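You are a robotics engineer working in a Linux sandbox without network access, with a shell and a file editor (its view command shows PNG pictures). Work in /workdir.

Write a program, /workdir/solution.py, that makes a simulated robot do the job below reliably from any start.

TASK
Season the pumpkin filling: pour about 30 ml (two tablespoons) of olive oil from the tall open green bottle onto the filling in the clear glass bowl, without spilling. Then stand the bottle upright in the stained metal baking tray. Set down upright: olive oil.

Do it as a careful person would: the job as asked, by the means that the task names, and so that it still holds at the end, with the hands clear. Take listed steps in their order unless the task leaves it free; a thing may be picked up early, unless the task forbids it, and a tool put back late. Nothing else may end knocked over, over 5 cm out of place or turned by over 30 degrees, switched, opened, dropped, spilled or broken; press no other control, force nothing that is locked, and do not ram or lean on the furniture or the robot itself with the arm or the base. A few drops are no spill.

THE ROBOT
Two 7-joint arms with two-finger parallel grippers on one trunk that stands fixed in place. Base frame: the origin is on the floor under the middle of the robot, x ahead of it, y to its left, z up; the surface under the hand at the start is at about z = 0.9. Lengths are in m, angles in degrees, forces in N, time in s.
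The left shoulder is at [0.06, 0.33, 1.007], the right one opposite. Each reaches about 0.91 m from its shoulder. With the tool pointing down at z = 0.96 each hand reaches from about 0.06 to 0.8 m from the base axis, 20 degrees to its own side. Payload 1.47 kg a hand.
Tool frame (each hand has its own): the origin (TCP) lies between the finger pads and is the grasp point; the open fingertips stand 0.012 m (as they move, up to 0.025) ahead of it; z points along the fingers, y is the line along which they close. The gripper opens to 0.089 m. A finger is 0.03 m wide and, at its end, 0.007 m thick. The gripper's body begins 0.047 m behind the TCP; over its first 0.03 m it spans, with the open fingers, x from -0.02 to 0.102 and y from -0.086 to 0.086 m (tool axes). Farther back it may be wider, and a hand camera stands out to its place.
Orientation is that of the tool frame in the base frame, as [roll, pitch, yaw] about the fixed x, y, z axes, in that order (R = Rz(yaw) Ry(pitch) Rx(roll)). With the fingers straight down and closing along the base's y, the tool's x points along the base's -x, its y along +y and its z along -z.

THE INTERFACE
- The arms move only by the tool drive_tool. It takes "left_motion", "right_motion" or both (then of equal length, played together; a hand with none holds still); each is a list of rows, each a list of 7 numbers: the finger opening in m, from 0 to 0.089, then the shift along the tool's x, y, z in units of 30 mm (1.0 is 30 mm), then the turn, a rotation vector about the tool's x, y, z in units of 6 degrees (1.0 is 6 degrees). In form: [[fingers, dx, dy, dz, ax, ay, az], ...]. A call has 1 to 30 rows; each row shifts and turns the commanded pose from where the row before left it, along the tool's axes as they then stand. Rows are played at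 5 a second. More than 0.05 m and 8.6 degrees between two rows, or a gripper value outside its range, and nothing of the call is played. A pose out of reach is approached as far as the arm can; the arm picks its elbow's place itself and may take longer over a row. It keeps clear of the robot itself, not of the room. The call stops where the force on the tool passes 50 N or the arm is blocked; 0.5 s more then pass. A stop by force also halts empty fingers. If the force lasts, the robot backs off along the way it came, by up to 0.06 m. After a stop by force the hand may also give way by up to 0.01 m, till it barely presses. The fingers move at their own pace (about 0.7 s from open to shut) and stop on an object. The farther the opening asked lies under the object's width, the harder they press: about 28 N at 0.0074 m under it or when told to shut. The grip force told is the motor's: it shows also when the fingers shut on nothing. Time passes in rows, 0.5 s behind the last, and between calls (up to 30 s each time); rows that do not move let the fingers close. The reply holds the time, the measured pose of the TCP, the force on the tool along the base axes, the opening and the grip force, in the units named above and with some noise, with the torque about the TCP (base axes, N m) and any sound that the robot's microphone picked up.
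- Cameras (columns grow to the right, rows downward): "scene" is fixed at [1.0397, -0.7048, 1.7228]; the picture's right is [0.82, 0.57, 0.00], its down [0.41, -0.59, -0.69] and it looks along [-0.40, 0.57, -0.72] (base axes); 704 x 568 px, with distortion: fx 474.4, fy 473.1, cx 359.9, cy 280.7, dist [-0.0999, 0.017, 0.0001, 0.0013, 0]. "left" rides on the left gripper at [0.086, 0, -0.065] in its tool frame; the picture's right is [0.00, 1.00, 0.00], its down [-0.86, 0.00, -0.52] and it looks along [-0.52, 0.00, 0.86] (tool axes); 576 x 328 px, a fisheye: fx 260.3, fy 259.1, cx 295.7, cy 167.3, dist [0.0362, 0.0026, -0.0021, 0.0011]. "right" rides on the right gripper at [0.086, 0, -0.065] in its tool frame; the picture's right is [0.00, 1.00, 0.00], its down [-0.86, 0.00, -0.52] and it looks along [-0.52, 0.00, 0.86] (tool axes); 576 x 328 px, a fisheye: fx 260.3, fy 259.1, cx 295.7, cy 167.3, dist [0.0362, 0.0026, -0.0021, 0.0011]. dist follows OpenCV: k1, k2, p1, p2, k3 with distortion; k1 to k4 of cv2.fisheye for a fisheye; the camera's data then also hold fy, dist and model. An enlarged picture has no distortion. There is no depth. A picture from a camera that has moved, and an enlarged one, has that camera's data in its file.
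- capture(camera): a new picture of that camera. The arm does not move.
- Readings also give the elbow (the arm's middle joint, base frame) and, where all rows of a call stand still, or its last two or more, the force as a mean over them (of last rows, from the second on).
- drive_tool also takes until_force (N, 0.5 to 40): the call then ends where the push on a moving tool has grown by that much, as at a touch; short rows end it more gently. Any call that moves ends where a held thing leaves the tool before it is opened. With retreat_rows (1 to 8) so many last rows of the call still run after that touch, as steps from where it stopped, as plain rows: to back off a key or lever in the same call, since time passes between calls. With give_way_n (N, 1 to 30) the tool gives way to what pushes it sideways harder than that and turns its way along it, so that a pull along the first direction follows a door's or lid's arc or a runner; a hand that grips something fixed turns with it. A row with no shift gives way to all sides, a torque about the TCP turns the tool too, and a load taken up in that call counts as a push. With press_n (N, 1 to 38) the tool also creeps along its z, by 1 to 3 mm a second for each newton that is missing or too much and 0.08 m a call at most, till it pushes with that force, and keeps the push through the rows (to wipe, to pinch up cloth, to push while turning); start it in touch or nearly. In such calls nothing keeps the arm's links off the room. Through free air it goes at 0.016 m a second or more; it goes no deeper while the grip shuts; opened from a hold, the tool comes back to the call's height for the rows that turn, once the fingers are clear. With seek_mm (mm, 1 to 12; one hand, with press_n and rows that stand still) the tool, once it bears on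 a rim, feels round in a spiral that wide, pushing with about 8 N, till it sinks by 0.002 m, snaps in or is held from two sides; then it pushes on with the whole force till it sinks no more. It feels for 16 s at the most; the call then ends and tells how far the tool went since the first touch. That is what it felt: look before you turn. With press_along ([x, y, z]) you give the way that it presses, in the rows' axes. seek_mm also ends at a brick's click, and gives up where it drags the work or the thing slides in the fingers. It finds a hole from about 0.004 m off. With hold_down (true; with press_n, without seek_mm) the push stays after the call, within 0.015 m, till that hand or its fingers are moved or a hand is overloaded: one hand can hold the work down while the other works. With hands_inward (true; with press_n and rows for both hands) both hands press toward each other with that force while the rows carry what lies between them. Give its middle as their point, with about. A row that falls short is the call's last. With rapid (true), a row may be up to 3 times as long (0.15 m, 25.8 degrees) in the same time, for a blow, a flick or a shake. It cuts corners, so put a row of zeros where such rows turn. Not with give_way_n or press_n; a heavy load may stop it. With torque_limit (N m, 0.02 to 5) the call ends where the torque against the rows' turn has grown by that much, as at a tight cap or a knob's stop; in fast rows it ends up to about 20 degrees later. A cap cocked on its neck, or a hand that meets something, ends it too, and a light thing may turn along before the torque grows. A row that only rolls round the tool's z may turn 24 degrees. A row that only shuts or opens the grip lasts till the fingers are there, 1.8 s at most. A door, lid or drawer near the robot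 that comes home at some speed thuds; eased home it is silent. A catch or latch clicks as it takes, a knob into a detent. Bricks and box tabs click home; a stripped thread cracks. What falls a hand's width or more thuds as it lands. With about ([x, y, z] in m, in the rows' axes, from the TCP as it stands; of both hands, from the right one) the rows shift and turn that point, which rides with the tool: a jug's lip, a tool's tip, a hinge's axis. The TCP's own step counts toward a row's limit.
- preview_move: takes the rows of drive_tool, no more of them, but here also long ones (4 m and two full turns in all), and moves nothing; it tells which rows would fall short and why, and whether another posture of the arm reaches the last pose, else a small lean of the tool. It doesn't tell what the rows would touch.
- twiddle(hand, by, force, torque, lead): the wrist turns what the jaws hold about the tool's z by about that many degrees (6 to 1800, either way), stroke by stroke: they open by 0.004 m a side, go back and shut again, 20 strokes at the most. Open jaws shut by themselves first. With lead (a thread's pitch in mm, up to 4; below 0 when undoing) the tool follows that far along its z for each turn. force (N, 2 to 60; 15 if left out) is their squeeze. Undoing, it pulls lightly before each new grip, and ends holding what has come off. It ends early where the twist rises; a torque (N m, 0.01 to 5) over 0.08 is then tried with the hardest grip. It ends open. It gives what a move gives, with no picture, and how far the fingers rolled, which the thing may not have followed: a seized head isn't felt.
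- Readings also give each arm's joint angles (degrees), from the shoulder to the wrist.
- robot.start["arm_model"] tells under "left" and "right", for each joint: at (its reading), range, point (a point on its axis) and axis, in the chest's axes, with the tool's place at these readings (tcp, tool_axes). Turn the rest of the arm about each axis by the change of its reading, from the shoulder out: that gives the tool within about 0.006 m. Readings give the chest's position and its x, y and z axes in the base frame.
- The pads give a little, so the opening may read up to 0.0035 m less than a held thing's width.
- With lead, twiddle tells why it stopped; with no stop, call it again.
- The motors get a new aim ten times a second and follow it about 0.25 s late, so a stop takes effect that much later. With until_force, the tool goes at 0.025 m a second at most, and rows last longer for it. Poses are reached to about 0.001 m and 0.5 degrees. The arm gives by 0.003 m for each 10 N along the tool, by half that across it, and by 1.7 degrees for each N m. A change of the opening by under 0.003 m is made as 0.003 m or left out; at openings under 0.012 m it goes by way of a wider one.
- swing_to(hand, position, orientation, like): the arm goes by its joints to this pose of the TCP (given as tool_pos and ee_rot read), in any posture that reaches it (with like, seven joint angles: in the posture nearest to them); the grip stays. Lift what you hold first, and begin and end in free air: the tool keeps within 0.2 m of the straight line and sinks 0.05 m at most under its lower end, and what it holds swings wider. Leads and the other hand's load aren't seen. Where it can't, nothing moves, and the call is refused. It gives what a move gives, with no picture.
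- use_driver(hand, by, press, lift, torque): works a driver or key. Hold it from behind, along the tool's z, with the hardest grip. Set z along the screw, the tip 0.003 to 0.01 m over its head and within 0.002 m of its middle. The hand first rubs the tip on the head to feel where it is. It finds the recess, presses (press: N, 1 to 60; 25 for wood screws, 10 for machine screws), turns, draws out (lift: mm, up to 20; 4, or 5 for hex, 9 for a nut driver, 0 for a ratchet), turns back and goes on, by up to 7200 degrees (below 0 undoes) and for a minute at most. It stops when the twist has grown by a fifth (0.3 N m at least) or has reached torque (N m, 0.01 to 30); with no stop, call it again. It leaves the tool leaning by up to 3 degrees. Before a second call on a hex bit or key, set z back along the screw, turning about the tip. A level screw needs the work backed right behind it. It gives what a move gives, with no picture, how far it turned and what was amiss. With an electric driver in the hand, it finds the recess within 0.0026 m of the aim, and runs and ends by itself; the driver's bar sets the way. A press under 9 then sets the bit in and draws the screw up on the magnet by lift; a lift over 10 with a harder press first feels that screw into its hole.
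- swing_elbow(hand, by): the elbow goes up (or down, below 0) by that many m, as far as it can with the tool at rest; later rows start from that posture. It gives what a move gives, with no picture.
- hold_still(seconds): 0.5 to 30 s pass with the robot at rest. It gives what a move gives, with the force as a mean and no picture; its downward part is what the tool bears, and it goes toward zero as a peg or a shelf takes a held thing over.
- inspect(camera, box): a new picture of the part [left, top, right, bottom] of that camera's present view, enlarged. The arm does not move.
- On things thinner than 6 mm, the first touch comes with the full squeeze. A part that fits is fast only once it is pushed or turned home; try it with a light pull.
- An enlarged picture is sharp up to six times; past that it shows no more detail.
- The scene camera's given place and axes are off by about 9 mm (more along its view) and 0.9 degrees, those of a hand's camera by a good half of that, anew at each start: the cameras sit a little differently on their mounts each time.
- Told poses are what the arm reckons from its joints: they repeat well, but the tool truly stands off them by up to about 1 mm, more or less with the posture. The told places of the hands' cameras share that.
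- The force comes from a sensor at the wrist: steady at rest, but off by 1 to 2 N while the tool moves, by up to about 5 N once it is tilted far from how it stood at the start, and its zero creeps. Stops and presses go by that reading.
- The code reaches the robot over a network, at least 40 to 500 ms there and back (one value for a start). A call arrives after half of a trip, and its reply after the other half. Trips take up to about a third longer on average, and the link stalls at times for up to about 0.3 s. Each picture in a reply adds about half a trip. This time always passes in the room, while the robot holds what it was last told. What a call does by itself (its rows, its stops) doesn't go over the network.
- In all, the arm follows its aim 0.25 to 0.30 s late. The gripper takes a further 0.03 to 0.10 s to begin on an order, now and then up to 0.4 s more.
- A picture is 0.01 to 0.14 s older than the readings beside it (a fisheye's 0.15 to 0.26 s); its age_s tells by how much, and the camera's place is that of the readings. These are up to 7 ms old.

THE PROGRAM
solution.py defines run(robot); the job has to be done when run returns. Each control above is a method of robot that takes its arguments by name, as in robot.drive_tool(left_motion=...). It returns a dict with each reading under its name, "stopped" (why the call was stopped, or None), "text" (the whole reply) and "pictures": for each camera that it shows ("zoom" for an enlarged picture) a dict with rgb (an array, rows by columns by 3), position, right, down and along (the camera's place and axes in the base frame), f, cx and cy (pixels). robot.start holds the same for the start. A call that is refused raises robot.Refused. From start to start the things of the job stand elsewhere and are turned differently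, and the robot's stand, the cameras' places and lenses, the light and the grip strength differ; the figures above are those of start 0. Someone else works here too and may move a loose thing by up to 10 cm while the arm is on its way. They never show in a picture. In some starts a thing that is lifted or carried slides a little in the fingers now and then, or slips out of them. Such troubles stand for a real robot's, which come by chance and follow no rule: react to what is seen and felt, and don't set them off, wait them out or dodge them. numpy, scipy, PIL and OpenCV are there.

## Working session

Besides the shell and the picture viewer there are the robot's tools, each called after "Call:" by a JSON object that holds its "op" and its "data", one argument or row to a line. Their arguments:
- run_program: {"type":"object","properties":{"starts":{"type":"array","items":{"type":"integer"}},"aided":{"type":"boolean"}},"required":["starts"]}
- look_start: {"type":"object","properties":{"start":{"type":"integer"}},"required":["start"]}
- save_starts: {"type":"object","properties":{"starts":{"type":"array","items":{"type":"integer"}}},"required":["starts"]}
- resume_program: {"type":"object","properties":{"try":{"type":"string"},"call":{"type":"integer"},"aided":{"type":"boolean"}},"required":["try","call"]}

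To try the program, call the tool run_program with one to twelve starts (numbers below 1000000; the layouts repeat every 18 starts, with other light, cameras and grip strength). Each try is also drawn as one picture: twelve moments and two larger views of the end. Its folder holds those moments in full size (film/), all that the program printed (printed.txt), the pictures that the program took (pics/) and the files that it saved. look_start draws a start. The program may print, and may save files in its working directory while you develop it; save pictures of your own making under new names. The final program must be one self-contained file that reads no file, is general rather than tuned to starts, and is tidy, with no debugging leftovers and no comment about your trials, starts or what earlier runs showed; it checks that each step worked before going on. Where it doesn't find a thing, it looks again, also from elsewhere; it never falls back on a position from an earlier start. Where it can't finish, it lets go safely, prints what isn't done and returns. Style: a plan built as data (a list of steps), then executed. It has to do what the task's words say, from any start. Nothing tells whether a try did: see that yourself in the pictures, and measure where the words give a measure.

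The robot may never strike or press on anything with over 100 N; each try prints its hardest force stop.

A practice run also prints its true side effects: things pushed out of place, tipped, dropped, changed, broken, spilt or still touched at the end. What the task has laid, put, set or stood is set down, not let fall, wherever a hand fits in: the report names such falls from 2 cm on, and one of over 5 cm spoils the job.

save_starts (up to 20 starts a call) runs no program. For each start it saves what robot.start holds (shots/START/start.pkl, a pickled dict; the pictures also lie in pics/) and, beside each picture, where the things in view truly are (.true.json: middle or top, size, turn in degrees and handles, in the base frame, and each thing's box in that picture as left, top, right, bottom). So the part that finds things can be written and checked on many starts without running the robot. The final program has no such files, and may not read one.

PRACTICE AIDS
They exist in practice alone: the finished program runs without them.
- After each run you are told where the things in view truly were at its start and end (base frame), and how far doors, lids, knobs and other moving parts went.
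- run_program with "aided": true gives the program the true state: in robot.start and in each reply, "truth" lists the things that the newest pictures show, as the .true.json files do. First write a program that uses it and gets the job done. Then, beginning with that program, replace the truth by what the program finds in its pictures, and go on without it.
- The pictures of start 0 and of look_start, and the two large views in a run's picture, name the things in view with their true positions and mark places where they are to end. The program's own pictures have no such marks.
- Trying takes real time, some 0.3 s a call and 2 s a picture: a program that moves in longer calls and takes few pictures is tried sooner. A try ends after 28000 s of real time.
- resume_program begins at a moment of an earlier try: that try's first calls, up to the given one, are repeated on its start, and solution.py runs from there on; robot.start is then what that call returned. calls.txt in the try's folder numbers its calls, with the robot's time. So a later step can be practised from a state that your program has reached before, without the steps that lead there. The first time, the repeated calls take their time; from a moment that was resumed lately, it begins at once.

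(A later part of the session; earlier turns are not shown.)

```bash
cd /workdir; cat solution.py | sed -n 420,835p
```

```text
        self.focal = np.array([picture["f"], picture.get("fy", picture["f"])], float)
        self.centre = np.array([picture["cx"], picture["cy"]], float)
        self.fisheye = picture.get("model") == "fisheye"
        self.distortion = picture.get("dist", [0.0] * 5)
        self.size = np.array(self.rgb.shape[1::-1])

    def project(self, points):
        """Pixels (column, row) of points; those behind the camera land far outside the picture."""
        x, y, z = np.moveaxis((np.asarray(points, float) - self.eye) @ self.axes.T, -1, 0)
        if self.fisheye:
            radius = np.maximum(np.hypot(x, y), 1e-9)
            angle = np.arctan2(radius, z)
            scale = angle * np.polyval([*self.distortion[::-1], 1.0], angle ** 2) / radius
            flat, valid = np.stack([x * scale, y * scale], -1), angle < 1.05
        else:
            k1, k2, p1, p2, k3 = self.distortion
            x, y = x / np.maximum(z, 1e-6), y / np.maximum(z, 1e-6)
            square = x * x + y * y
            scale = np.polyval([k3, k2, k1, 1.0], square)
            flat = np.stack([x * scale + 2 * p1 * x * y + p2 * (square + 2 * x * x),
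                             y * scale + 2 * p2 * x * y + p1 * (square + 2 * y * y)], -1)
            valid = square < 2.0
        return np.where(valid[..., None], flat * self.focal + self.centre, -1000.0)

    def sample(self, image, points):
        """An image of this view's size, read at points; zero outside the picture."""
        return read(image, self.project(points))

    def slopes(self, blur):
        """How the logarithm of the brightness changes along the columns and the rows, per width of blur."""
        smooth = cv2.GaussianBlur(np.log(self.rgb.sum(2) + 30), (0, 0), blur)
        return np.dstack(np.gradient(smooth)[::-1]) * np.float32(blur)

    def edges(self, slopes, outline):
        """At each point of an outline that runs clockwise in the picture: how much brighter it is outside."""
        pixels = self.project(outline)
        along, slope = np.gradient(pixels, axis=-2), read(slopes, pixels)
        return (slope[..., 0] * along[..., 1] - slope[..., 1] * along[..., 0]) / (np.linalg.norm(along, axis=-1) + 1e-9)


def read(image, pixels):
    grid = pixels.astype(np.float32).reshape(-1, pixels.shape[-2], 2)
    values = np.concatenate([cv2.remap(image, part, None, cv2.INTER_LINEAR)
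                             for part in np.array_split(grid, len(grid) // 30000 + 1)])
    return values.reshape(pixels.shape[:-1] + image.shape[2:])


def evidence(edges, against):
    """How surely edges are there (0 to 1); those that are darker outside count for the share against."""
    strength = np.tanh(edges / 0.1)
    return np.maximum(strength, -against * strength)


def grid(centre, reach, step):
    """Rows of evenly spaced values about a centre."""
    ticks = [middle + gap * np.arange(-round(far / gap), round(far / gap) + 1)
             for middle, far, gap in np.broadcast(centre, reach, step)]
    return np.stack(np.meshgrid(*ticks, indexing="ij"), -1).reshape(-1, len(ticks))


def in_batches(score, rows):
    return np.concatenate([score(part) for part in np.array_split(rows, len(rows) // 1000 + 1)])


def search(score, centre, reach, step):
    """The best of a grid of candidates about a centre, and its score. score takes many candidates at once."""
    candidates = grid(centre, reach, step)
    scores = in_batches(score, candidates)
    return candidates[scores.argmax()], scores.max()


def rounded_square(half, corner, spacing):
    """Points round a level square with rounded corners, clockwise from above and from the middle of its +x side."""
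    arc = [half - corner + corner * heading(angle) for angle in np.linspace(0, 90, 30)]
    quarter = np.array([[half, 0, 0], *arc, [0, half, 0]]) * [1, -1, 0]
    way = np.concatenate([[0], np.cumsum(np.linalg.norm(np.diff(quarter, axis=0), axis=1))])
    count = round(way[-1] / spacing)
    points = np.column_stack([np.interp((np.arange(count) + 0.5) * way[-1] / count, way, axis) for axis in quarter.T])
    return np.vstack([points @ turn(UP * np.pi / 2 * quarters) for quarters in range(4)])


def polyline(corners, spacing):
    """Points along straight lines between corners."""
    corners = np.array(corners, float)
    return np.vstack([np.linspace(a, b, int(np.linalg.norm(b - a) / spacing) + 2)[1:-1]
                      for a, b in zip(corners, corners[1:])])


FINGER_EDGE = polyline([[0.015, -0.0537, -0.018], [0.015, -0.052, 0.011], [0.015, -0.0445, 0.011],
                        [-0.0145, -0.0445, 0.011], [-0.0145, -0.0445, -0.02]], 0.0015)
FINGER_EDGES = np.stack([FINGER_EDGE, FINGER_EDGE[::-1] * [1, -1, 1]])


class Mount:
    """How far a hand's camera sits from its told place (tool axes), judged by where it sees the open fingers.

    The brightest value that each pixel has ever had shows the dark fingers on a light ground.
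    """

    def __init__(self, picture):
        self.brightest, self.offset, self.sharpness = np.asarray(picture["rgb"]), np.zeros(3), 0.09

    def learn(self, picture, pose):
        self.brightest = np.maximum(self.brightest, picture["rgb"])
        view, offset = View({**picture, "rgb": self.brightest}), np.zeros(3)
        for blur, reach, step in ((3.0, 0.02, 0.002), (1.5, 0.003, 0.0006), (1.0, 0.0006, 0.0002)):
            slopes = view.slopes(blur)

            def score(offsets):
                outlines = pose[0] + (FINGER_EDGES - offsets[:, None, None]) @ pose[1].T
                return np.clip(view.edges(slopes, outlines), -0.05, 0.15).mean((1, 2))

            offset, sharpness = search(score, offset, reach, step)
        if sharpness > self.sharpness:
            self.offset, self.sharpness = offset, sharpness


# ---------------------------------------------------------------- finding things

GRID = 0.005
PLACES = np.stack(np.meshgrid(np.arange(0.1, 1.1, GRID), np.arange(-0.7, 0.55, GRID), indexing="ij"), -1)
YAWS = np.arange(0.0, 90.0, 3.0)
FOOT = rounded_square(BOTTLE_HALF - 0.0015, BOTTLE_CORNER - 0.0015, 0.008) + 0.003 * UP


@dataclass(frozen=True)
class Bottle:
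    """Where the bottle stands, the way one of its clear faces looks, and how well each of YAWS has fitted."""
    xy: np.ndarray
    yaw: float = 0.0
    fits: np.ndarray = 0.0


def section(heights):
    """The bottle's sections are rounded squares: half the length of their flats, and the corners' radius."""
    share = np.interp(heights, SHOULDER_HEIGHTS, SHOULDER_WIDTHS)
    return np.array([share * (BOTTLE_HALF - BOTTLE_CORNER), NECK_RADIUS + share * (BOTTLE_CORNER - NECK_RADIUS)])


def bottle_sides(eyes, upward):
    """The bottle's left and right edge at some heights, as seen from eyes; all in the bottle's own frame."""
    heights, side = np.stack([upward, upward[::-1]]), np.array([[-1.0], [1.0]])
    (flat, corner), taper = section(heights), (section(heights + 0.001) - section(heights - 0.001)) / 0.002
    x, y, z = eyes.T[:, :, None, None]
    normal = np.arctan2(y, x) + side * 1.2
    for _ in range(2):
        sign_x, sign_y = np.sign(np.cos(normal)), np.sign(np.sin(normal))
        to_x, to_y = x - sign_x * flat, y - sign_y * flat
        graze = corner + (z - heights) * (taper[1] + taper[0] * (sign_x * np.cos(normal) + sign_y * np.sin(normal)))
        normal = np.arctan2(to_y, to_x) + side * np.arccos(np.clip(graze / np.hypot(to_x, to_y), -1, 1))
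    return np.stack([sign_x * flat + corner * np.cos(normal), sign_y * flat + corner * np.sin(normal),
                     np.broadcast_to(heights, normal.shape)], -1)


def bottle_scorer(view, near, blur):
    """A function that tells how well a view shows the outline of bottles at rows of (x, y, yaw)."""
    slopes = view.slopes(max(0.9, blur * view.focal[0] / np.linalg.norm(at(near, TABLE_Z + 0.1) - view.eye)))
    upward = np.arange(0.01, 0.28, max(0.006, 4 * blur))

    def score(rows):
        axes = Rotation.from_euler("z", rows[:, 2], degrees=True).as_matrix().transpose(0, 2, 1)
        bottoms = np.column_stack([rows[:, :2], np.full(len(rows), TABLE_Z)])
        eyes = np.einsum("nij,nj->ni", axes, view.eye - bottoms)
        sides = evidence(view.edges(slopes, bottoms[:, None, None] + bottle_sides(eyes, upward) @ axes[:, None]), 0.4)
        foot = evidence(view.edges(slopes, bottoms[:, None] + FOOT @ axes), 0.0)
        facing = eyes[:, :2] @ FOOT[:, :2].T > 0.2 * BOTTLE_HALF * np.linalg.norm(eyes[:, :2], axis=1, keepdims=True)
        return 0.7 * sides.mean((1, 2)) + 0.3 * (foot * facing).sum(1) / np.maximum(facing.sum(1), 1)

    return score


def bottle_chart(view, places):
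    """How well a view shows a bottle at each of some places, whichever way it is turned."""
    xy = places.reshape(-1, 2)
    yaws = np.degrees(np.arctan2(*(view.eye[:2] - xy).T[::-1])) + 15
    score = bottle_scorer(view, xy.mean(0), 0.003)
    return in_batches(score, np.column_stack([xy, yaws])).reshape(places.shape[:2])


def agreed_place(views, charts):
    """The index of the place that the views' charts agree on, allowing for the cameras' errors, and its score."""
    total = 0.0
    for view, chart in zip(views, charts):
        allowance = 5 if view.fisheye else 9
        total = total + 0.8 * cv2.dilate(chart, np.ones((allowance, allowance))) + 0.2 * chart
    return np.unravel_index(total.argmax(), total.shape), total.max() / len(views)


def spot_bottle(views):
    """Roughly where on the table the bottle stands, or None."""
    places = PLACES[:160, 30:220]
    index, score = agreed_place(views, [bottle_chart(view, places) for view in views])
    return Bottle(places[index]) if score > 0.4 else None


def fit_bottle(views, known, reach):
    """The bottle as near views show it, within reach of where it was known to be; or None."""
    fitted = []
    for view in views:
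        offsets = grid(np.zeros(2), reach, 0.004)
        chart = bottle_chart(view, known.xy + offsets[None])[0] + 0.05 * (np.linalg.norm(offsets, axis=1) < 0.02)
        rough = known.xy + offsets[chart.argmax()]
        rough, _ = search(bottle_scorer(view, rough, 0.0015), [*rough, 0.0], (0.01, 0.01, 40), (0.002, 0.002, 10))
        score = bottle_scorer(view, rough[:2], 0.0007)
        fitted.append([search(score, [*rough[:2], yaw], (0.004, 0.004, 0), 0.001) for yaw in YAWS])
    scores = np.array([[score for _, score in row] for row in fitted])
    fits = known.fits + scores.sum(0)
    best = gaussian_filter1d(fits, 1.0, mode="wrap").argmax()
    sure = [row[best][0][:2] for row in fitted if row[best][1] > 0.4]
    return Bottle(np.mean(sure, axis=0), known.yaw + wrap(YAWS[best] - known.yaw, 90), fits) if sure else None


def face_clear_side(views, bottle):
    """The bottle with its yaw on a clear face: print shows as changes of brightness from line to line."""
    patch = grid(np.array([0.09, 0.0]), (0.05, 0.014), 0.001).reshape(101, -1, 2)
    printed = 0.0
    for view, quarter in itertools.product(views, range(4)):
        normal = heading(bottle.yaw + 90 * quarter)
        face = at(bottle.xy, TABLE_Z) + BOTTLE_HALF * normal + patch @ [UP, np.cross(UP, normal)]
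        facing = normal @ unit(at(view.eye - face.mean((0, 1)), 0))
        brightness = cv2.GaussianBlur(np.log(view.sample(view.rgb, face).sum(2) + 30), (0, 0), 1.0)
        lines = np.percentile(np.abs(brightness[3:] - brightness[:-3]), 80)
        printed += max(facing - 0.3, 0) * np.tanh(np.log(lines / 0.1 + 1e-6)) * (-1) ** quarter
    return replace(bottle, yaw=bottle.yaw + 90 * (printed > 0))


def top_view(view, height):
    """The logarithm of the colours over PLACES at a height, less their usual value; zero where the picture ends."""
    colours = view.sample(view.rgb, np.dstack([PLACES, np.full(PLACES.shape[:2], height)]))
    shown = cv2.erode(np.uint8(colours.sum(2) > 6), np.ones((3, 3))) > 0
    logs = np.log(colours + 8)
    return (logs - np.median(logs[shown], axis=0)) * shown[..., None] if shown.any() else 0 * logs


def filling_chart(view):
    """How much each of PLACES looks like the middle of a heap of rough, yellow filling."""
    red, green, blue = np.moveaxis(top_view(view, FILLING_Z), 2, 0)
    yellow = np.clip([(green - blue) / 0.5, 1 + (red - green) / 0.1, 2 - (red - green) / 0.25], 0, 1).prod(0)
    rough = np.clip(cv2.GaussianBlur(np.abs(green - cv2.GaussianBlur(green, (0, 0), 1.5)), (0, 0), 1.5) / 0.06, 0, 1)
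    disc = np.float32(np.linalg.norm(grid([0, 0], 0.07, GRID), axis=1).reshape(29, 29) < 0.07)
    return cv2.filter2D(np.float32(yellow * rough), -1, disc / disc.sum(), borderType=cv2.BORDER_CONSTANT)


def fit_rim(view, guess):
    """The middle of the glass bowl's rim, a thin line in the picture, near a guess; and how much it stands out."""
    slopes, places = view.slopes(0.6), grid(guess, 0.05, 0.002)
    ring = BOWL_RADIUS * np.array([heading(angle) for angle in range(0, 360, 4)]) + BOWL_TOP * UP

    def score(rows):
        pixels = view.project(np.pad(rows, ((0, 0), (0, 1)))[:, None] + ring)
        along = np.gradient(pixels, axis=1)
        along /= np.linalg.norm(along, axis=2, keepdims=True) + 1e-9
        across = along[..., ::-1] * [1, -1]
        outer, inner = read(slopes, pixels + 0.8 * across), read(slopes, pixels - 0.8 * across)
        askew = np.abs((outer * along).sum(2)) + np.abs((inner * along).sum(2))
        ridge = np.abs(((outer - inner) * across).sum(2)) - askew
        shown = ((pixels > 0) & (pixels < view.size)).all(2)
        return np.tanh(np.maximum(ridge, 0) / 0.04).sum(1) / np.maximum(shown.sum(1), 30)

    scores = in_batches(score, places)
    middle = places[scores.argmax()]
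    return middle, scores.max() - scores[np.linalg.norm(places - middle, axis=1) > 0.02].max()


def find_bowl(views, known=None):
    """The middle of the bowl, found by its filling and then by its rim; or None."""
    index, heap = agreed_place(views, [filling_chart(view) for view in views])
    best = (0.0, PLACES[index] if heap > 0.45 else None)
    for guess in [PLACES[index]] + ([] if known is None else [known]):
        rims = [(*fit_rim(view, guess), np.linalg.norm(at(guess, BOWL_TOP) - view.eye)) for view in views]
        weights = np.array([(clearness > 0.1) * clearness / distance ** 3 for _, clearness, distance in rims])
        if weights.sum() > best[0]:
            best = (weights.sum(), np.average([rim[0] for rim in rims], axis=0, weights=weights))
    return best[1]


def tray_templates(yaw):
    """Weights for the brightness (a dark rim) and the blueness (a grey floor) of the tray seen from above."""
    offsets = grid([0, 0], 62 * GRID, GRID) @ turn(UP * np.radians(yaw))[:2, :2]
    inside = (np.array(TRAY_HALF) - np.abs(offsets)).min(1).reshape(125, 125)
    table, rim, floor = (np.float32((inside > low) & (inside < low + 0.02)) for low in (-0.03, 0.0, 0.04))
    table, rim, floor = table / table.sum(), rim / rim.sum(), floor / floor.sum()
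    return 0.35 * (table + floor) - 0.7 * rim, 0.3 * (floor - table)


def find_tray(views, known=None):
    """The tray's middle and the way its long side runs, or None. A known tray is sought near where it was."""
    yaws = np.arange(0, 180, 4) if known is None else known[1] + np.arange(-32, 33, 4)
    allowed = True if known is None else np.linalg.norm(PLACES - known[0], axis=2) < 0.14
    layers = []
    for view in views:
        red, green, blue = np.moveaxis(top_view(view, TRAY_TOP), 2, 0)
        lighter = green - cv2.GaussianBlur(green, (0, 0), 5)
        layers.append(np.float32([np.clip(lighter / 0.6, -0.5, 0.5), np.clip((blue - red) / 0.3, 0, 1)]))
    best = (0.22, None)
    for yaw in yaws:
        templates = tray_templates(yaw)
        charts = [allowed * sum(cv2.filter2D(layer, -1, template, borderType=cv2.BORDER_CONSTANT)
                                for layer, template in zip(pair, templates)) for pair in layers]
        index, score = agreed_place(views, charts)
        if score > best[0]:
            best = (score, (PLACES[index], yaw))
    return best[1]


# ---------------------------------------------------------------- the bottle in the hand

LEVELS = np.arange(0.1, 0.188, 0.00025)
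OIL_HALF = 0.0265
OIL_RIM = rounded_square(OIL_HALF, 0.012, 0.0013)
OIL_RIM = np.roll(OIL_RIM, len(OIL_RIM) // 4, axis=0)[:len(OIL_RIM) // 2]
RIM_WEIGHTS = np.select([OIL_RIM[:, 0] > OIL_HALF - 0.0002, OIL_RIM[:, 0] > 0.0145], [0.5, 1.0], 0.3)


def held_axes(pose):
    """The axes of a bottle that the hand holds, as rows: ahead, left and up."""
    return np.array([pose[1][:, 2], -pose[1][:, 1], pose[1][:, 0]])


def fit_shoulder(view, axes, expected, doubt):
    """Where the camera is in the held bottle's frame, and how well the bottle's outline shows there (0 to 1)."""
    eye, doubt = expected, np.array(doubt)
    for blur, reach, step in ((1.4, 2.5 * doubt, (0.0005, 0.0005, 0.001)), (1.0, 0.0008, (0.0002, 0.0002, 0.0001))):
        slopes = view.slopes(blur)

        def score(eyes):
            outlines = view.eye + (bottle_sides(eyes, np.arange(0.16, 0.26, 0.0015)) - eyes[:, None, None]) @ axes
            rows = view.project(outlines)[..., 1]
            weights = (rows > 2) * (rows < 0.8 * view.size[1]) * np.minimum(np.abs(np.gradient(rows, axis=2)), 8)
            shown = (evidence(view.edges(slopes, outlines), 0.7) * weights).sum((1, 2)) / (weights.sum((1, 2)) + 1)
            return shown - 0.01 * (((eyes - expected) / doubt) ** 2).sum(1)

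        eye, clearness = search(score, eye, reach, step)
    return eye, clearness


def seeming_levels(eye):
    """At what heights the far edge of oil at LEVELS seems to lie, as the glass bends the line of sight."""
    seeming = np.arange(0.06, 0.22, 0.0005)
    slope = (eye[2] - seeming) / (OIL_HALF - eye[0])
    entry = eye[2] + slope * (BOTTLE_HALF + eye[0])
    return np.interp(LEVELS, seeming - slope * np.interp(entry, *GLASS_BEND), seeming)


def level_scores(view, axes, eye):
    """How well the far half of the oil's edge shows at each of LEVELS, looking in through the bottle's wall."""
    outlines, slopes = OIL_RIM + seeming_levels(eye)[:, None, None] * UP - eye, view.slopes(0.9)
    edges = [view.edges(slopes, view.eye + (outlines + [0, aside, 0]) @ axes)
             for aside in np.linspace(-0.0012, 0.0012, 7)]
    scores = (evidence(2 * np.array(edges), 0.6) @ RIM_WEIGHTS).max(0) / RIM_WEIGHTS.sum()
    rise = LEVELS - LEVELS[:, None]
    just_above = np.where((rise > 0.0019) & (rise < 0.0054), scores - np.median(scores), 0).max(1)
    return scores - 0.4 * just_above  # The oil climbs the wall, and only the topmost of its edges counts.


class Gauge:
    """Reads from the hand's own camera at what height the bottle is held, and where the oil may stand in it."""

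    def __init__(self, view, pose):
        """view and pose are those with the bottle gripped, but still standing."""
        axes, self.first_held_at = held_axes(pose), pose[0][2] - TABLE_Z
        expected = axes @ (view.eye - at(pose[0], TABLE_Z))
        self.first_eye, self.clearness = fit_shoulder(view, axes, expected, (0.004, 0.0015, 0.0015))

    def read(self, view, pose):
        """(the height at which the bottle is held, the scores of LEVELS), or None if no bottle shows."""
        axes = held_axes(pose)
        eye, clearness = fit_shoulder(view, axes, self.first_eye + 0.015 * UP, (0.0007, 0.0007, 0.02))
        if clearness < 0.38:
            return None
        return self.first_held_at + eye[2] - self.first_eye[2], level_scores(view, axes, eye)


def onset(level):
    """The tilt at which oil of a level begins to run over the lip."""
    return ONSET_EMPTY - ONSET_PER_M * level


def flow(level, tilt):
    """The ml that one go at a tilt pours; the lip acts as a weir."""
    return FLOW_ML * np.maximum(tilt - onset(level), 0) ** FLOW_POWER


def tilt_for(level, amount):
    return onset(level) + (amount / FLOW_ML) ** (1 / FLOW_POWER)


class Oil:
    """The tilt of each go, and what the pictures showed of the oil before the first go and after each."""

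    def __init__(self):
        self.tilts, self.sightings = [], [[]]

    def note_go(self, tilt):
        self.tilts.append(tilt)
        self.sightings.append([])

    def account(self):
        """The likeliest course of the level: (its height now, the ml poured, by how much it beats any other)."""
        shown = [np.sum(seen, axis=0) / max(len(seen), 1) * min(len(seen), 3) ** 0.5 for seen in self.sightings]
        total = shown[0] + 2.0 * LEVELS  # In doubt the bottle counts as the fuller one, which is tipped less.
        first, drop = LEVELS, LEVELS[:, None] - LEVELS
        for tilt, scores in zip(self.tilts, shown[1:]):
            expected = flow(LEVELS, tilt)[:, None] / ML_PER_M
            surprise = (drop - expected) / (0.0006 + 0.1 * expected)
            courses = total[:, None] - np.minimum(0.08 * surprise ** 2, 0.4) - (drop < -0.001)
            total, first = courses.max(0) + scores, first[courses.argmax(0)]
        now = total.argmax()
        others = total[np.abs(LEVELS - LEVELS[now]) > 0.0025]
        return LEVELS[now], (first[now] - LEVELS[now]) * ML_PER_M, total[now] - others.max()


# ---------------------------------------------------------------- the robot's controls

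class Hardware:
    """The robot's controls, in terms of poses."""
```

```bash
cd /workdir; cat solution.py | sed -n 835,1331p
```

```text
    """The robot's controls, in terms of poses."""

    def __init__(self, robot):
        self.robot, self.now = robot, dict(robot.start)
        self.models = {hand: ArmModel(robot.start, hand) for hand in HANDS}
        self.openings = dict.fromkeys(HANDS, OPEN)
        self.mounts = {hand: Mount(robot.start["pictures"][hand]) for hand in HANDS}

    def call(self, control, **arguments):
        try:
            reply = getattr(self.robot, control)(**arguments)
        except self.robot.Refused as refusal:
            raise Trouble(f"{control} was refused: {refusal}") from refusal
        self.now.update(reply)
        return reply

    def pose(self, hand):
        angles = self.now[f"{hand}_ee_rot"]
        return np.array(self.now[f"{hand}_tool_pos"]), Rotation.from_euler("xyz", angles, degrees=True).as_matrix()

    def joints(self, hand):
        return np.radians(self.now[f"{hand}_joint angles"])

    def balls(self, hand):
        return self.models[hand].balls(self.joints(hand))

    def drive(self, hand, poses, **options):
        """Drive through poses, one a row. Gives the reason if it was stopped."""
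        rows = [[self.openings[hand], *(a[1].T @ (b[0] - a[0]) / ROW_SHIFT).tolist(),
                 *(a[1].T @ turn_between(a[1], b[1]) / ROW_TURN).tolist()]
                for a, b in zip([self.pose(hand)] + poses, poses)]
        for first in range(0, len(rows), ROWS_A_CALL):
            reply = self.call("drive_tool", **{f"{hand}_motion": rows[first:first + ROWS_A_CALL]}, **options)
            if reply["stopped"]:
                return reply["stopped"]
        return None

    def follow(self, hand, poses):
        """Drive through poses in free air, and make sure that the hand arrived."""
        stopped = self.drive(hand, poses)
        if stopped or not alike(self.pose(hand), poses[-1], 0.008, 3.0):
            raise Trouble(f"the {hand} hand did not arrive ({stopped or 'out of reach'})")

    def move(self, hand, goals, step=0.025, angle=6.0):
        self.follow(hand, through(self.pose(hand), goals, step=step, angle=angle))

    def swing(self, hand, goal):
        """Go straight to a set of joint angles, in stages that are too short to stray."""
        start = self.joints(hand)
        stages = int(np.abs(goal - start).max() / np.radians(60)) + 1
        for joints in np.linspace(start, goal, stages + 1)[1:]:
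            tcp, axes = self.models[hand].forward(joints)[:2]
            with warnings.catch_warnings():
                warnings.simplefilter("ignore")  # Level hands lie at the roll-pitch-yaw singularity.
                angles = Rotation.from_matrix(axes).as_euler("xyz", degrees=True)
            reply = self.call("swing_to", hand=hand, position=tcp.tolist(), orientation=angles.tolist(),
                              like=np.degrees(joints).tolist())
            if reply["stopped"]:
                raise Trouble(f"the {hand} arm was stopped ({reply['stopped']})")

    def fingers(self, hand, opening):
        """Open or shut the fingers. Gives the gap that is left between them."""
        self.openings[hand] = opening
        self.drive(hand, [self.pose(hand)])
        return self.now[f"{hand}_finger_gap"]

    def upward_force(self, hand):
        return self.call("hold_still", seconds=0.6)[f"{hand}_mean force"][2]

    def view(self, camera, picture):
        view = View(picture)
        if camera in HANDS:
            view.eye += self.pose(camera)[1] @ self.mounts[camera].offset
        return view

    def look(self, camera):
        picture = self.call("capture", camera=camera)["pictures"][camera]
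        if camera in HANDS and self.openings[camera] == OPEN:
            self.mounts[camera].learn(picture, self.pose(camera))
        return self.view(camera, picture)

    def zoom(self, camera, view, point, radius):
        """An enlarged picture of a ball-shaped place, from a camera that has not moved since it took view."""
        middle = view.project(point)
        half = view.focal[0] * radius / np.linalg.norm(point - view.eye)
        box = np.concatenate([np.clip(middle - half, 0, view.size - 20), np.clip(middle + half, 20, view.size)])
        reply = self.call("inspect", camera=camera, box=[int(edge) for edge in box])
        return self.view(camera, reply["pictures"]["zoom"])


# ---------------------------------------------------------------- the job

class Job:
    """What is known and what has been done so far."""

    def __init__(self, robot):
        self.arms = Hardware(robot)
        self.bottle = self.bowl = self.tray = None
        self.watching = {}
        self.grasp = self.gauge = self.station = None
        self.cramped = []
        self.hand_is = "away"
        self.label_ahead = False
        self.tare = 0.0
        self.held_at = GRIP_HEIGHT
        self.trail = []
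        self.oil = Oil()
        self.poured = 0.0

    @property
    def hand(self):
        return self.grasp.hand

    @property
    def idle(self):
        return HANDS[1 - HANDS.index(self.hand)]

    @property
    def pose(self):
        return self.arms.pose(self.hand)

    def arm(self, **things):
        """The working arm's model, what it has to keep clear of, and its joints."""
        room = Room(self.arms.balls(self.idle), self.bowl, **things)
        return self.arms.models[self.hand], room, self.arms.joints(self.hand)

    def has_poured(self):
        return self.poured > POUR_ML - POUR_SLACK

    def is_finished(self):
        """Whether a new look over the table has shown that nothing is left to do."""
        return self.has_poured() and self.hand_is == "away" and well_inside(self.tray, self.bottle.xy, 0.045)


def look_over_table(job):
    """Find the three things with all cameras; if one is missing, look again from other places."""
    arms = job.arms
    for eye, target in WATCH_POSTS:
        for hand, side in zip(HANDS, (-1, 1)):
            (tcp, axes), post = arms.pose(hand), watch_pose(np.multiply(eye, (1, side, 1)), target)
            arms.move(hand, [(at(0.3 * tcp + 0.7 * post[0], WATCH_HEIGHT), axes), post])
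            job.watching[hand] = arms.joints(hand)
        views = [arms.look(camera) for camera in CAMERAS]
        bottle, bowl, tray = spot_bottle(views), find_bowl(views), find_tray(views)
        if bottle is not None:
            middle = at(bottle.xy, TABLE_Z + 0.11)
            closer = [arms.zoom(hand, view, middle, 0.16) for hand, view in zip(HANDS, views[1:])]
            bottle = fit_bottle(closer, bottle, 0.03)
        missing = [name for name, thing in (("bottle", bottle), ("bowl", bowl), ("tray", tray)) if thing is None]
        if not missing:
            job.bottle, job.bowl, job.tray = face_clear_side(closer, bottle), bowl, tray
            return
    raise Trouble(f"no {' and no '.join(missing)} in sight")


def faces_label(bottle, azimuth):
    return abs(wrap(azimuth - bottle.yaw, 180)) > 45


def reach_over_bottle(job):
    """Choose the arm and the side, best one where the oil shows through clear glass, and go above it."""
    def liking(option):
        failures = sum(other.hand == option.hand and abs(wrap(other.azimuth - option.azimuth)) < 30
                       for other in job.cramped)
        return (0.7 if faces_label(job.bottle, option.azimuth) else 1.0) * 0.4 ** failures

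    joints = {hand: job.arms.joints(hand) for hand in HANDS}
    grasp = plan_grasp(job.arms.models, joints, job.bottle.xy, job.bottle.yaw, job.bowl, job.tray, liking)
    if grasp is None:
        raise Trouble("neither arm has room to take the bottle")
    job.grasp, job.hand_is = grasp, "above"
    job.arms.swing(job.hand, grasp.hover)


def line_up(job):
    """Bring the open hand square behind the bottle, looking anew after every larger move."""
    grasp = job.grasp
    for _ in range(5):
        bottle, here = fit_bottle([job.arms.look(job.hand)], job.bottle, 0.12), job.pose
        if bottle is None or np.linalg.norm(bottle.xy - job.bottle.xy) > BOTTLE_MOVED:
            raise Trouble("the bottle is no longer where it was")
        azimuth = azimuth_of(here[1]) + wrap(bottle.yaw + grasp.skew - azimuth_of(here[1]), 90)
        hover, near, around = grasp_poses(bottle.xy, azimuth, grasp.standoff)
        route = [hover, near] if job.hand_is == "above" else [near]
        model, room, joints = job.arm(bottle=bottle.xy)
        least, joints = rehearse(model, room, joints, through(here, route))
        if min(least, rehearse_entry(model, room, joints, near, around)[0]) <= 0:
            raise Cramped("the bottle stands awkwardly for this grasp")
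        job.bottle, job.label_ahead, job.hand_is = bottle, faces_label(bottle, azimuth), "behind"
        job.arms.move(job.hand, route)
        if alike(here, near, 0.015, 6.0):
            return
    raise Trouble("the bottle does not stay in one place")


def grip_bottle(job):
    arms, (tcp, axes) = job.arms, job.pose
    job.hand_is = "around"
    arms.move(job.hand, [(tcp + job.grasp.standoff * axes[:, 2], axes)], step=0.015)
    job.tare = arms.upward_force(job.hand)
    gap = arms.fingers(job.hand, SHUT)
    if not 2 * BOTTLE_HALF - 0.006 < gap < 2 * BOTTLE_HALF + 0.012:
        raise Trouble(f"the fingers shut to {1000 * gap:.0f} mm, which is not the bottle's width")
    job.gauge = Gauge(arms.look(job.hand), job.pose)
    job.held_at = job.gauge.first_held_at
    if job.gauge.clearness < 0.5:
        raise Trouble("the bottle is not seen square between the fingers")


def bears_bottle(job):
    return job.tare - job.arms.upward_force(job.hand) > LEAST_WEIGHT


def see_hold(job):
    """See at what height the upright bottle is held, and note what shows of the oil. Gives the view, or None."""
    view = job.arms.look(job.hand)
    reading = job.gauge.read(view, job.pose)
    if reading is None:
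        return None
    job.held_at = reading[0]
    job.oil.sightings[-1].append(reading[1])
    return view


def check_hold(job, slide_limit=np.inf):
    """Feel and see that the bottle still hangs well in the fingers. Gives the view."""
    view = see_hold(job) if bears_bottle(job) else None
    if view is None:
        raise Trouble("the bottle has slipped from the grip")
    if job.held_at > GRIP_HEIGHT + slide_limit:
        raise Trouble(f"the bottle has slid {1000 * (job.held_at - GRIP_HEIGHT):.0f} mm down in the fingers")
    return view


def carry(job, route):
    """Take the upright bottle along a level route, just over the things on the table."""
    height = TABLE_Z + CARRY_GAP + job.held_at
    job.arms.move(job.hand, [(at(place, height), axes) for place, axes in [job.pose] + route], step=0.02, angle=5)


def carry_one_leg(job, route):
    """Carry the bottle along the next short stretch of a route, and note the way back. Gives the rest."""
    job.trail.append(job.pose)
    carry(job, route[:LEG_POSES])
    job.trail += route[:LEG_POSES][:-1]
    return route[LEG_POSES:]


def lift_bottle(job):
    job.hand_is, job.trail = "holding", []
    tcp, axes = job.pose
    job.arms.move(job.hand, [(tcp + CARRY_GAP * UP, axes)], step=0.01)
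    check_hold(job, LIFT_SLIDE)


def look_at_bowl(job):
    """Check the hold, and give where the bowl is now, or None if it is hidden."""
    views = [check_hold(job, POUR_SLIDE)] + [job.arms.look(camera) for camera in ("scene", job.idle)]
    return find_bowl(views, job.bowl)


def carry_to_bowl(job):
    """Carry the bottle beside the bowl in short legs, and take a new way if the bowl has been moved."""
    route = None
    for _ in range(15):
        bowl = look_at_bowl(job)
        if bowl is not None and np.linalg.norm(bowl - job.bowl) > BOWL_MOVED:
            job.bowl, route = bowl, None
        if route is None:
            plan = plan_pour(*job.arm(held_at=job.held_at), job.tray)
            if plan is None:
                raise Cramped("there is no room to pour with this grasp")
            route, job.station = through(job.pose, plan[1], step=0.02, angle=10), plan[2:]
        if not route:
            if bowl is None:
                raise Trouble("the bowl is not to be seen")
            job.bowl = bowl
            return
        route = carry_one_leg(job, route)
    raise Trouble("the bowl does not stay in one place")


def tip_bottle(job, tilt):
    """Tip the bottle over the bowl for a moment and right it again."""
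    def poses(tilts):
        return [pour_pose(job.bowl, *job.station, angle, job.held_at) for angle in tilts]

    try:
        job.arms.move(job.hand, poses([0]))
        job.arms.follow(job.hand, poses([*np.linspace(0, tilt - 11, 15)[1:], tilt - 7]))
        flowing = [tilt - 3] + [tilt] * (1 + DWELL_ROWS) + [tilt - 3]
        job.arms.follow(job.hand, poses([*flowing, *np.linspace(tilt - 8, 0, 15)]))
    finally:
        left = np.degrees(np.arccos(min(job.pose[1][2, 0], 1.0)))
        if left > 3:
            job.arms.follow(job.hand, poses(np.linspace(left, 0, 16)[1:]))


def read_level(job):
    """The oil's level; where it is in doubt, the bottle is raised to see it against another background."""
    for _ in range(2):
        if job.oil.account()[2] > 0.15:
            break
        tcp, axes = job.pose
        job.arms.move(job.hand, [(tcp + 0.02 * UP, axes)], step=0.01)
        check_hold(job)
    level, job.poured, _ = job.oil.account()
    return level


def pour(job):
    """Pour in short goes, reading the oil's level after each, until the amount is right."""
    level = read_level(job)
    while not job.has_poured():
        if len(job.oil.tilts) == MOST_GOES:
            raise Hopeless("the oil does not come out as it should")
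        tilt = tilt_for(level, (POUR_ML - job.poured) * (1.0 if job.oil.tilts else FIRST_SHARE))
        job.oil.note_go(tilt)
        tip_bottle(job, tilt)
        check_hold(job)
        level = read_level(job)
        print(f"Tipped to {tilt:.1f} degrees: {job.poured:.0f} ml poured so far.")
        if not job.has_poured():
            bowl = look_at_bowl(job)
            if bowl is None or np.linalg.norm(bowl - job.bowl) > BOWL_MOVED:
                carry_to_bowl(job)
            else:
                job.bowl = bowl


def look_at_tray(job):
    tray = find_tray([job.arms.look(camera) for camera in ("scene", job.idle)], job.tray)
    job.tray = tray or job.tray
    return tray


def carry_to_tray(job):
    """Carry the bottle over the tray in short legs, and go after the tray if it has been moved."""
    if look_at_tray(job) is None:
        raise Trouble("the tray is not to be seen")
    for _ in range(4):
        plan = plan_set_down(*job.arm(held_at=job.held_at), job.tray)
        if plan is None:
            raise Cramped("the tray is out of reach with this grasp")
        route = through(job.pose, plan[1], step=0.02, angle=10)
        while route:
            route = carry_one_leg(job, route)
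            check_hold(job, CARRY_SLIDE if route else np.inf)
        look_at_tray(job)
        if well_inside(job.tray, job.pose[0], 0.08):
            return
    raise Trouble("the tray does not stay in one place")


def lower_bottle(job):
    """Lower the bottle, the last of the way very slowly, until what lies under it takes its weight."""
    for depth in (0.008, 0.02, 0.02):
        tcp, axes = job.pose
        standing = TABLE_Z + job.held_at
        close, lowest = (at(tcp, min(tcp[2], standing + 0.01)), axes), (at(tcp, standing - depth), axes)
        way = line((tcp, axes), close, step=0.005) + line(close, lowest, step=0.0015)
        if job.arms.drive(job.hand, way, until_force=4):
            job.arms.drive(job.hand, [(job.pose[0] - 0.0015 * UP, axes)])
        if not bears_bottle(job):
            return
    raise Trouble("nothing takes the bottle's weight")


def set_down(job):
    """Lower the bottle, and make sure that it is the tray's floor that it has met."""
    lower_bottle(job)
    if see_hold(job) and job.pose[0][2] - job.held_at > TRAY_FLOOR + 0.01:
        carry(job, [])
        raise Trouble("the bottle has met something higher than the tray's floor")


def let_go(job):
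    """Open the fingers and draw them back from the standing bottle."""
    if job.arms.fingers(job.hand, OPEN) < OPEN - 0.01:
        raise Trouble("the fingers do not open")
    job.hand_is, (tcp, axes) = "around", job.pose
    job.bottle = Bottle(tcp[:2], azimuth_of(axes) + 90 * job.label_ahead)
    job.arms.move(job.hand, [(tcp - job.grasp.standoff * axes[:, 2], axes)], step=0.015)
    job.hand_is = "behind"


def check_result(job):
    bottle = fit_bottle([job.arms.look(job.hand)], job.bottle, 0.03)
    look_at_tray(job)
    if bottle is None or not well_inside(job.tray, bottle.xy, 0.045):
        raise Trouble("the bottle is not seen standing in the tray")


def rise(job):
    """Take the empty hand up and away from the bottle, as far as there is room."""
    tcp, axes = job.pose
    model, room, joints = job.arm()
    way = line(job.pose, grasp_poses(tcp + job.grasp.standoff * axes[:, 2], azimuth_of(axes), job.grasp.standoff)[0])
    while way and rehearse(model, room, joints, way, -0.3)[0] <= -0.3:
        way.pop()
    job.hand_is = "above"
    if way:
        job.arms.follow(job.hand, way)


def release(job):
    """Stand a held bottle back where it was taken from, and get the fingers off it."""
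    if job.hand_is == "holding" and bears_bottle(job):
        while job.trail:
            carry(job, job.trail[::-1][:LEG_POSES])
            del job.trail[-LEG_POSES:]
            see_hold(job)
        lower_bottle(job)
    if job.hand_is in ("holding", "around"):
        let_go(job)


def withdraw(job):
    """Take the working arm back to where it watches the table from."""
    release(job)
    if job.hand_is == "behind":
        rise(job)
    if job.hand_is == "above":
        job.arms.swing(job.hand, job.watching[job.hand])
        job.hand_is = "away"


def give_up_grasp(job):
    job.cramped.append(job.grasp)
    withdraw(job)


def withdraw_on_the_spot(job):
    """Stand a held bottle down right where it is, and withdraw."""
    job.trail = []
    withdraw(job)


@dataclass(frozen=True)
class Step:
    """One step of the plan. If it fails, remedy is run and the plan goes on from the step resume."""
    name: str
    action: object
    remedy: object
    resume: object
    needless: object = Job.is_finished


PLAN = [
    Step("find the bottle, the bowl and the tray", look_over_table, withdraw, look_over_table, lambda job: False),
    Step("reach over the bottle", reach_over_bottle, withdraw, look_over_table),
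    Step("line up with the bottle", line_up, withdraw, look_over_table),
    Step("grip the bottle", grip_bottle, release, line_up),
    Step("lift the bottle", lift_bottle, release, line_up),
    Step("carry the bottle to the bowl", carry_to_bowl, release, line_up, Job.has_poured),
    Step("pour the oil onto the filling", pour, release, line_up, Job.has_poured),
    Step("carry the bottle to the tray", carry_to_tray, release, line_up),
    Step("set the bottle down in the tray", set_down, release, line_up),
    Step("let go of the bottle", let_go, release, check_result),
    Step("see that the bottle stands in the tray", check_result, withdraw, look_over_table),
    Step("take the hand clear", rise, release, check_result),
]


def recover(job, remedy):
    """Run a remedy, and tell whether it worked."""
    try:
        remedy(job)
    except Trouble as trouble:
        print(f"Could not recover: {trouble}.")
        return False
    return True


def run(robot):
    job, index, setbacks = Job(robot), 0, 0
    while index < len(PLAN):
        step = PLAN[index]
        try:
            if not step.needless(job):
                step.action(job)
            index += 1
        except Trouble as trouble:
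            print(f"Could not {step.name}: {trouble}.")
            setbacks += 1
            if isinstance(trouble, Cramped):
                step = replace(step, remedy=give_up_grasp, resume=look_over_table)
            if isinstance(trouble, Hopeless) or setbacks > MOST_SETBACKS or not recover(job, step.remedy):
                break
            index = [other.action for other in PLAN].index(step.resume)
    else:
        print(f"Done: about {job.poured:.0f} ml poured, and the bottle stands in the tray.")
        return
    if not recover(job, withdraw):
        recover(job, withdraw_on_the_spot)
    undone = [step.name for step in PLAN[index:] if not step.needless(job)]
    print(f"Not done: {'; '.join(undone)}. About {job.poured:.0f} ml are poured.")
```

```bash
cd /workdir/dev; cat base.py aid2.py mode_spill.py mode_label2.py; echo ----; cat j1.py; echo ----; cat j2.py; echo ---; cat j5.py; ls ../runs | tr '\n' ' '
```

```text
import pickle,json,time,sys,glob,os
for _f in sorted(glob.glob('/workdir/dev/p[0-4]_*.py')): exec(compile(open(_f).read(),_f,'exec'))
from sheet import sheet
def euler(e): return Rotation.from_euler('xyz',e,degrees=True).as_matrix()
def tr(r,name):
    t=[t for t in r.get('truth',[]) if t['name']==name]
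    return t[0] if t else None
def u8(a): return np.clip(a,0,255).astype(np.uint8)
def load(run): return pickle.load(open(run+'/log.pkl','rb'))
def pose_of(now,h): return np.array(now[h+'_tool_pos']),euler(now[h+'_ee_rot'])
def runs(pat='006'): return sorted(glob.glob(f'/workdir/runs/{pat}_start*'),key=lambda r:(r.split('/')[-1][:3],int(r.split('start')[-1])))
def short(run): return run.split('/')[-1].replace('_start','/')
def pic(l): return list(l[3]['pictures'].values())[0]
def label(im,t):
    im=np.ascontiguousarray(u8(im)); cv2.putText(im,t,(3,14),cv2.FONT_HERSHEY_SIMPLEX,0.5,(255,0,255),1,cv2.LINE_AA); return im
from PIL import Image
def mounts(run):
    f=run+'/mounts.pkl'
    if not os.path.exists(f):
        L=load(run); res={}
        for h in HANDS:
            m=Mount({'rgb':np.array(Image.open(f'{run}/pics/000_{h}.png').convert('RGB'))})
            ls=[l for l in L if l[0]=='capture' and l[2]['camera']==h and l[4][h+'_finger_gap']>0.087][:4]
            for l in ls[:-1]: m.brightest=np.maximum(m.brightest,pic(l)['rgb'])
            if ls: m.learn(pic(ls[-1]),pose_of(ls[-1][4],h))
            res[h]=m.offset
        pickle.dump(res,open(f.replace('/runs/','/dev/cache_').replace('/mounts','_mounts'),'wb')); return res
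def mounts_c(run):
    f='/workdir/dev/cache_'+run.split('/')[-1]+'_mounts.pkl'
    return pickle.load(open(f,'rb')) if os.path.exists(f) else mounts(run)
_M={}
def models():
    if not _M:
        d=pickle.load(open('/workdir/shots/0/start.pkl','rb')); _M.update({h:ArmModel(d,h) for h in HANDS})
    return _M
def view_of(run,l):
    c=l[2]['camera']; M=models()
    v=View(pic(l))
    if c!='scene': v.eye=v.eye+pose_of(l[4],c)[1]@mounts_c(run)[c]
    return v
def view2(l):
    v=View(pic(l)); c=l[2]['camera']
    if c!='scene': v.eye=v.eye+pose_of(l[4],c)[1]@l[7]['mounts'][c]
    return v
def held_views(L):
    return [(i,l) for i,l in enumerate(L) if l[0]=='capture' and l[2]['camera']==l[6] and l[4][l[6]+'_finger_gap']<0.08]
def gauge_of(L,i):
    g=Gauge.__new__(Gauge); st=L[min(i+1,len(L)-1)][7]; g.first_eye,g.first_held_at=st['first_eye'],st['first_held']; return g
def mk(d):
    v=View.__new__(View); v.__dict__.update(d); v.rgb=np.float32(v.rgb); return v


# ================= practice logging
import pickle, inspect as _I
LOG=[]; TRUTH={}; JOB=[]; MODE={}
_call=Hardware.call
def _logged(self,control,**a):
    r=_call(self,control,**a)
    tag=[f.function for f in _I.stack(0) if f.function in {s.action.__name__ for s in PLAN}|{'release','withdraw','tip_bottle','extra','read_level','scan'}]
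    for t in r.get('truth',[]) or []:
        old=TRUTH.get(t['name']); TRUTH[t['name']]=t
        k='centre' if 'centre' in t else 'top'
        if t['name'] in ('olive oil bottle','glass mixing bowl','baking tray') and old and np.linalg.norm(np.subtract(t[k],old[k])[:2])>0.008 and not (t['name'].startswith('olive') and (JOB[0].hand_is=='holding' or 'let_go' in tag or 'check_result' in tag)):
            print('MOVED',t['name'],old[k],t[k],tag,self.now['time'])
    j=JOB[0]
    LOG.append((control,tag,a,r,{k:v for k,v in self.now.items() if k not in('pictures','text')},dict(TRUTH),j.grasp and j.hand,
                dict(held_at=j.held_at,label=j.label_ahead,bowl=j.bowl,tray=j.tray,bottle=j.bottle and (j.bottle.xy,j.bottle.yaw),station=j.station,poured=j.poured,tilts=list(j.oil.tilts),
                     mounts={h:self.mounts[h].offset.copy() for h in HANDS},first_eye=j.gauge and j.gauge.first_eye,first_held=j.gauge and j.gauge.first_held_at)))
    return r
Hardware.call=_logged
_init=Job.__init__
def _jinit(self,robot):
    _init(self,robot); JOB.append(self)
    for t in robot.start.get('truth',[]) or []: TRUTH[t['name']]=t
Job.__init__=_jinit
_rl=read_level
def read_level(job):
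    l=_rl(job); print(f'L {1000*l:.1f} m {job.oil.account()[2]:.2f} n {len(job.oil.sightings[-1])} held {1000*job.held_at:.0f}'+(' label' if job.label_ahead else '')); return l
_run=run
def run(robot):
    try: _run(robot)
    finally:
        print('t',JOB[0].arms.now['time'],JOB[0].grasp and JOB[0].hand)
        pickle.dump(LOG,open('log.pkl','wb'))
_pp=pour_pose
def pour_pose(bowl, azimuth, way, tilt, held_at):
    p,R=_pp(bowl, azimuth, way, tilt, held_at)
    return p-0.16*way*level_hand(azimuth)[:,1],R
# practice only: prefer the grasp that faces the label
_pg=plan_grasp
def plan_grasp(models,joints,bottle,yaw,bowl,tray,liking):
    if bottle[1]<-0.25: return _pg(models,joints,bottle,yaw,bowl,tray,liking)
    return _pg(models,joints,bottle,yaw,bowl,tray,lambda o:1.0 if faces_label(JOB[0].bottle,o.azimuth) else 0.3)
----
# collect, for each logged run with a known amount, the gauge readings in order
exec(open('base.py').read())
import re
TRUE=json.load(open('true_ml.json'))
f='jdata.pkl'; out=pickle.load(open(f,'rb')) if os.path.exists(f) and 'new' not in sys.argv else {}
for run in runs('00[89]')+runs('0[1-9][0-9]'):
    r=short(run)
    if r in out or not os.path.exists(run+'/log.pkl'): continue
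    L=load(run); seq=[]; g=None; last=None
    tilts=[float(x) for x in re.findall(r'(?:tilt|Tipped to) ([\d.]+)',open(run+'/printed.txt').read())]
    n=0
    for i,l in enumerate(L):
        h=l[6]
        if 'tip_bottle' in l[1] and (i+1==len(L) or 'tip_bottle' not in L[i+1][1]): 
            if n<len(tilts): seq.append(dict(tilt=tilts[n])); n+=1
        if not(l[0]=='capture' and l[2]['camera']==h and l[4][h+'_finger_gap']<0.08) or 'scan' in l[1]: continue
        v=view2(l); pose=pose_of(l[4],h)
        if l[1][0]=='grip_bottle': g=Gauge(v,pose); eye,c,held=g.first_eye,g.clearness,g.first_held_at
        else:
            eye,c=fit_shoulder(v,held_axes(pose),g.first_eye+0.015*UP,(0.0007,0.0007,0.02)); held=g.first_held_at+eye[2]-g.first_eye[2]
        v.rgb=u8(v.rgb)
        seq.append(dict(i=i,tag=l[1],v=v.__dict__,pose=pose,eye=eye,c=c,held=held,label=l[7]['label']))
    out[r]=seq
pickle.dump(out,open(f,'wb')); print(len(out))
----
exec(open('base.py').read())
J=pickle.load(open('jdata.pkl','rb')); TRUE=json.load(open('true_ml.json'))
exec([l for l in open('ev.py').read().split('\nif os')[0].split('\n',1)][1])
for r,seq in J.items():
    for d in seq:
        if 'v' in d: d['V']=mk(d['v']); d['ax']=held_axes(d['pose'])
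def stages(seq,fn=level_scores,raised=False):
    S=[[]]; T=[]
    for d in seq:
        if 'tilt' in d: T.append(d['tilt']); S.append([])
        elif d['c']>=0.5 and d['tag'][-1]!='carry_to_tray' and (raised or not(T and S[-1])): S[-1].append((d['held'],fn(d['V'],d['ax'],d['eye']),d))
    return S,T
def viterbi(S,T,k=0.03,cap=0.3,s0=0.0006,s1=0.1):
    mean=lambda s:np.mean([x[1] for x in s],0)*min(len(s),3)**0.5
    total=mean(S[0]); ch=[]
    for t,s in zip(T,S[1:]):
        ex=flow(LEVELS,t)[:,None]/ML_PER_M; drop=LEVELS[:,None]-LEVELS
        P=total[:,None]-np.minimum(k*((drop-ex)/(s0+s1*ex))**2,cap)-(drop<-0.001)
        ch.append(P.argmax(0)); total=P.max(0)+mean(s)
    idx=[total.argmax()]; m=total.max()-total[np.abs(LEVELS-LEVELS[idx[0]])>0.0025].max()
    for c in ch[::-1]: idx.insert(0,c[idx[0]])
    return LEVELS[idx],m
def near(s,L,w=0.0013):
    n=np.abs(LEVELS-L)<w; return LEVELS[n][s[n].argmax()]
if __name__=='__main__':
  E=[]
  for r,seq in J.items():
    S,T=stages(seq); l0,m0=viterbi(S[:1],[]); Ls,m=viterbi(S,T)
    meas=sum(near(a[-1][1],x)-near(b[0][1],y) for a,b,x,y in zip(S,S[1:],Ls,Ls[1:]))*ML_PER_M
    fl=sum(flow(x,t) for x,t in zip(Ls,T)); vit=(Ls[0]-Ls[-1])*ML_PER_M
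    t=TRUE.get(r,np.nan); E.append((meas-t,fl-t,vit-t,S[1][0][0]-S[0][-1][0]))
    print(f"{r} {'L' if S[0][-1][2]['label'] else ' '} n{len(S[0])} ref {REF.get(r)} first {1000*l0[0]:.1f} m {m0:.2f} -> {np.round(1000*Ls,1)} m {m:.2f} | true {t} meas {meas-t:+.1f} vit {vit-t:+.1f} flow {fl-t:+.1f} held {1000*S[0][-1][0]:.0f} {1000*S[1][0][0]:.0f}")
  E=np.array(E); E=E[~np.isnan(E[:,0])]; print(E.mean(0),E.std(0))
  for w in (0.3,0.5,0.7): print(w,(w*E[:,0]+(1-w)*E[:,1]).std(),(w*E[:,2]+(1-w)*E[:,1]).std())
---
exec(open('j2.py').read().split("if __name__")[0])
def stages2(seq):
    S=[[]]; T=[]
    for k,d in enumerate(seq):
        if 'tilt' in d: T.append(d['tilt']); S.append([])
        elif d['c']>=0.38 and d['tag'][-1] not in('carry_to_tray','grip_bottle','set_down','release'): S[-1].append((d['held'],level_scores(d['V'],d['ax'],d['eye']),d['eye']))
    return S,T
ST={r:stages2(seq) for r,seq in J.items() if r in TRUE}
def est(r,a,b,k=0.08,s0=0.0006,s1=0.1):
    S,T=ST[r]; o=Oil(); o.tilts=T; drop=LEVELS[:,None]-LEVELS
    S=[S[0]]+[s[:1] if r<'011' else s for s in S[1:]]
    o.sightings=[[ (s-k*(drop/(a+b*max(h-0.125,0)))**2).max(1) if a else s for h,s,e in st] for st in S]
    return o.account()
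for a,b in ((0,0),(0.0004,0),(0.0004,0.04),(0.0004,0.08),(0.0004,0.12),(0.0002,0.06),(0.0007,0.08)):
    E=np.array([est(r,a,b)[1]-TRUE[r] for r in ST]); sl=np.array([ST[r][0][-1][0][0]>0.133 for r in ST]); m=np.array([est(r,a,b)[2] for r in ST])
    print(a,b,'all',np.round([E.mean(),E.std(),E.min(),E.max()],2),'slid',sl.sum(),np.round(E[sl],1),'low margins',(m<0.15).sum())
002_start0 003_start4 004_start22 004_start4 004_start40 004_start58 004_start76 004_start94 005_start58 006_start18 006_start19 006_start20 006_start21 006_start23 006_start24 006_start25 006_start26 006_start27 006_start28 006_start29 006_start30 007_start33 007_start34 007_start36 007_start45 008_start37 008_start38 009_start39 009_start40 009_start41 009_start42 009_start43 009_start44 009_start46 009_start47 009_start48 009_start49 009_start50 009_start51 010_start52 010_start53 010_start54 010_start55 010_start56 010_start57 010_start59 010_start60 010_start61 010_start62 010_start63 010_start64 011_start100 011_start101 011_start102 011_start103 011_start104 011_start105 011_start106 011_start107 011_start108 011_start109 011_start110 011_start111 012_start112 012_start113 012_start114 012_start115 012_start116 012_start117 013_start200 013_start201 013_start202 013_start203 013_start204 013_start205 013_start206 013_start207 013_start208 013_start209 013_start210 013_start211 014_start122 014_start123 014_start129 014_start135 015_start302 015_start303 015_start304 015_start305 015_start306 015_start307 015_start308 015_start309 015_start312 015_start315 015_start321 015_start333 016_start144 016_start145 016_start147 016_start148 016_start150 016_start151 016_start152 016_start154 016_start157 016_start161 016_start303 016_start333 
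```

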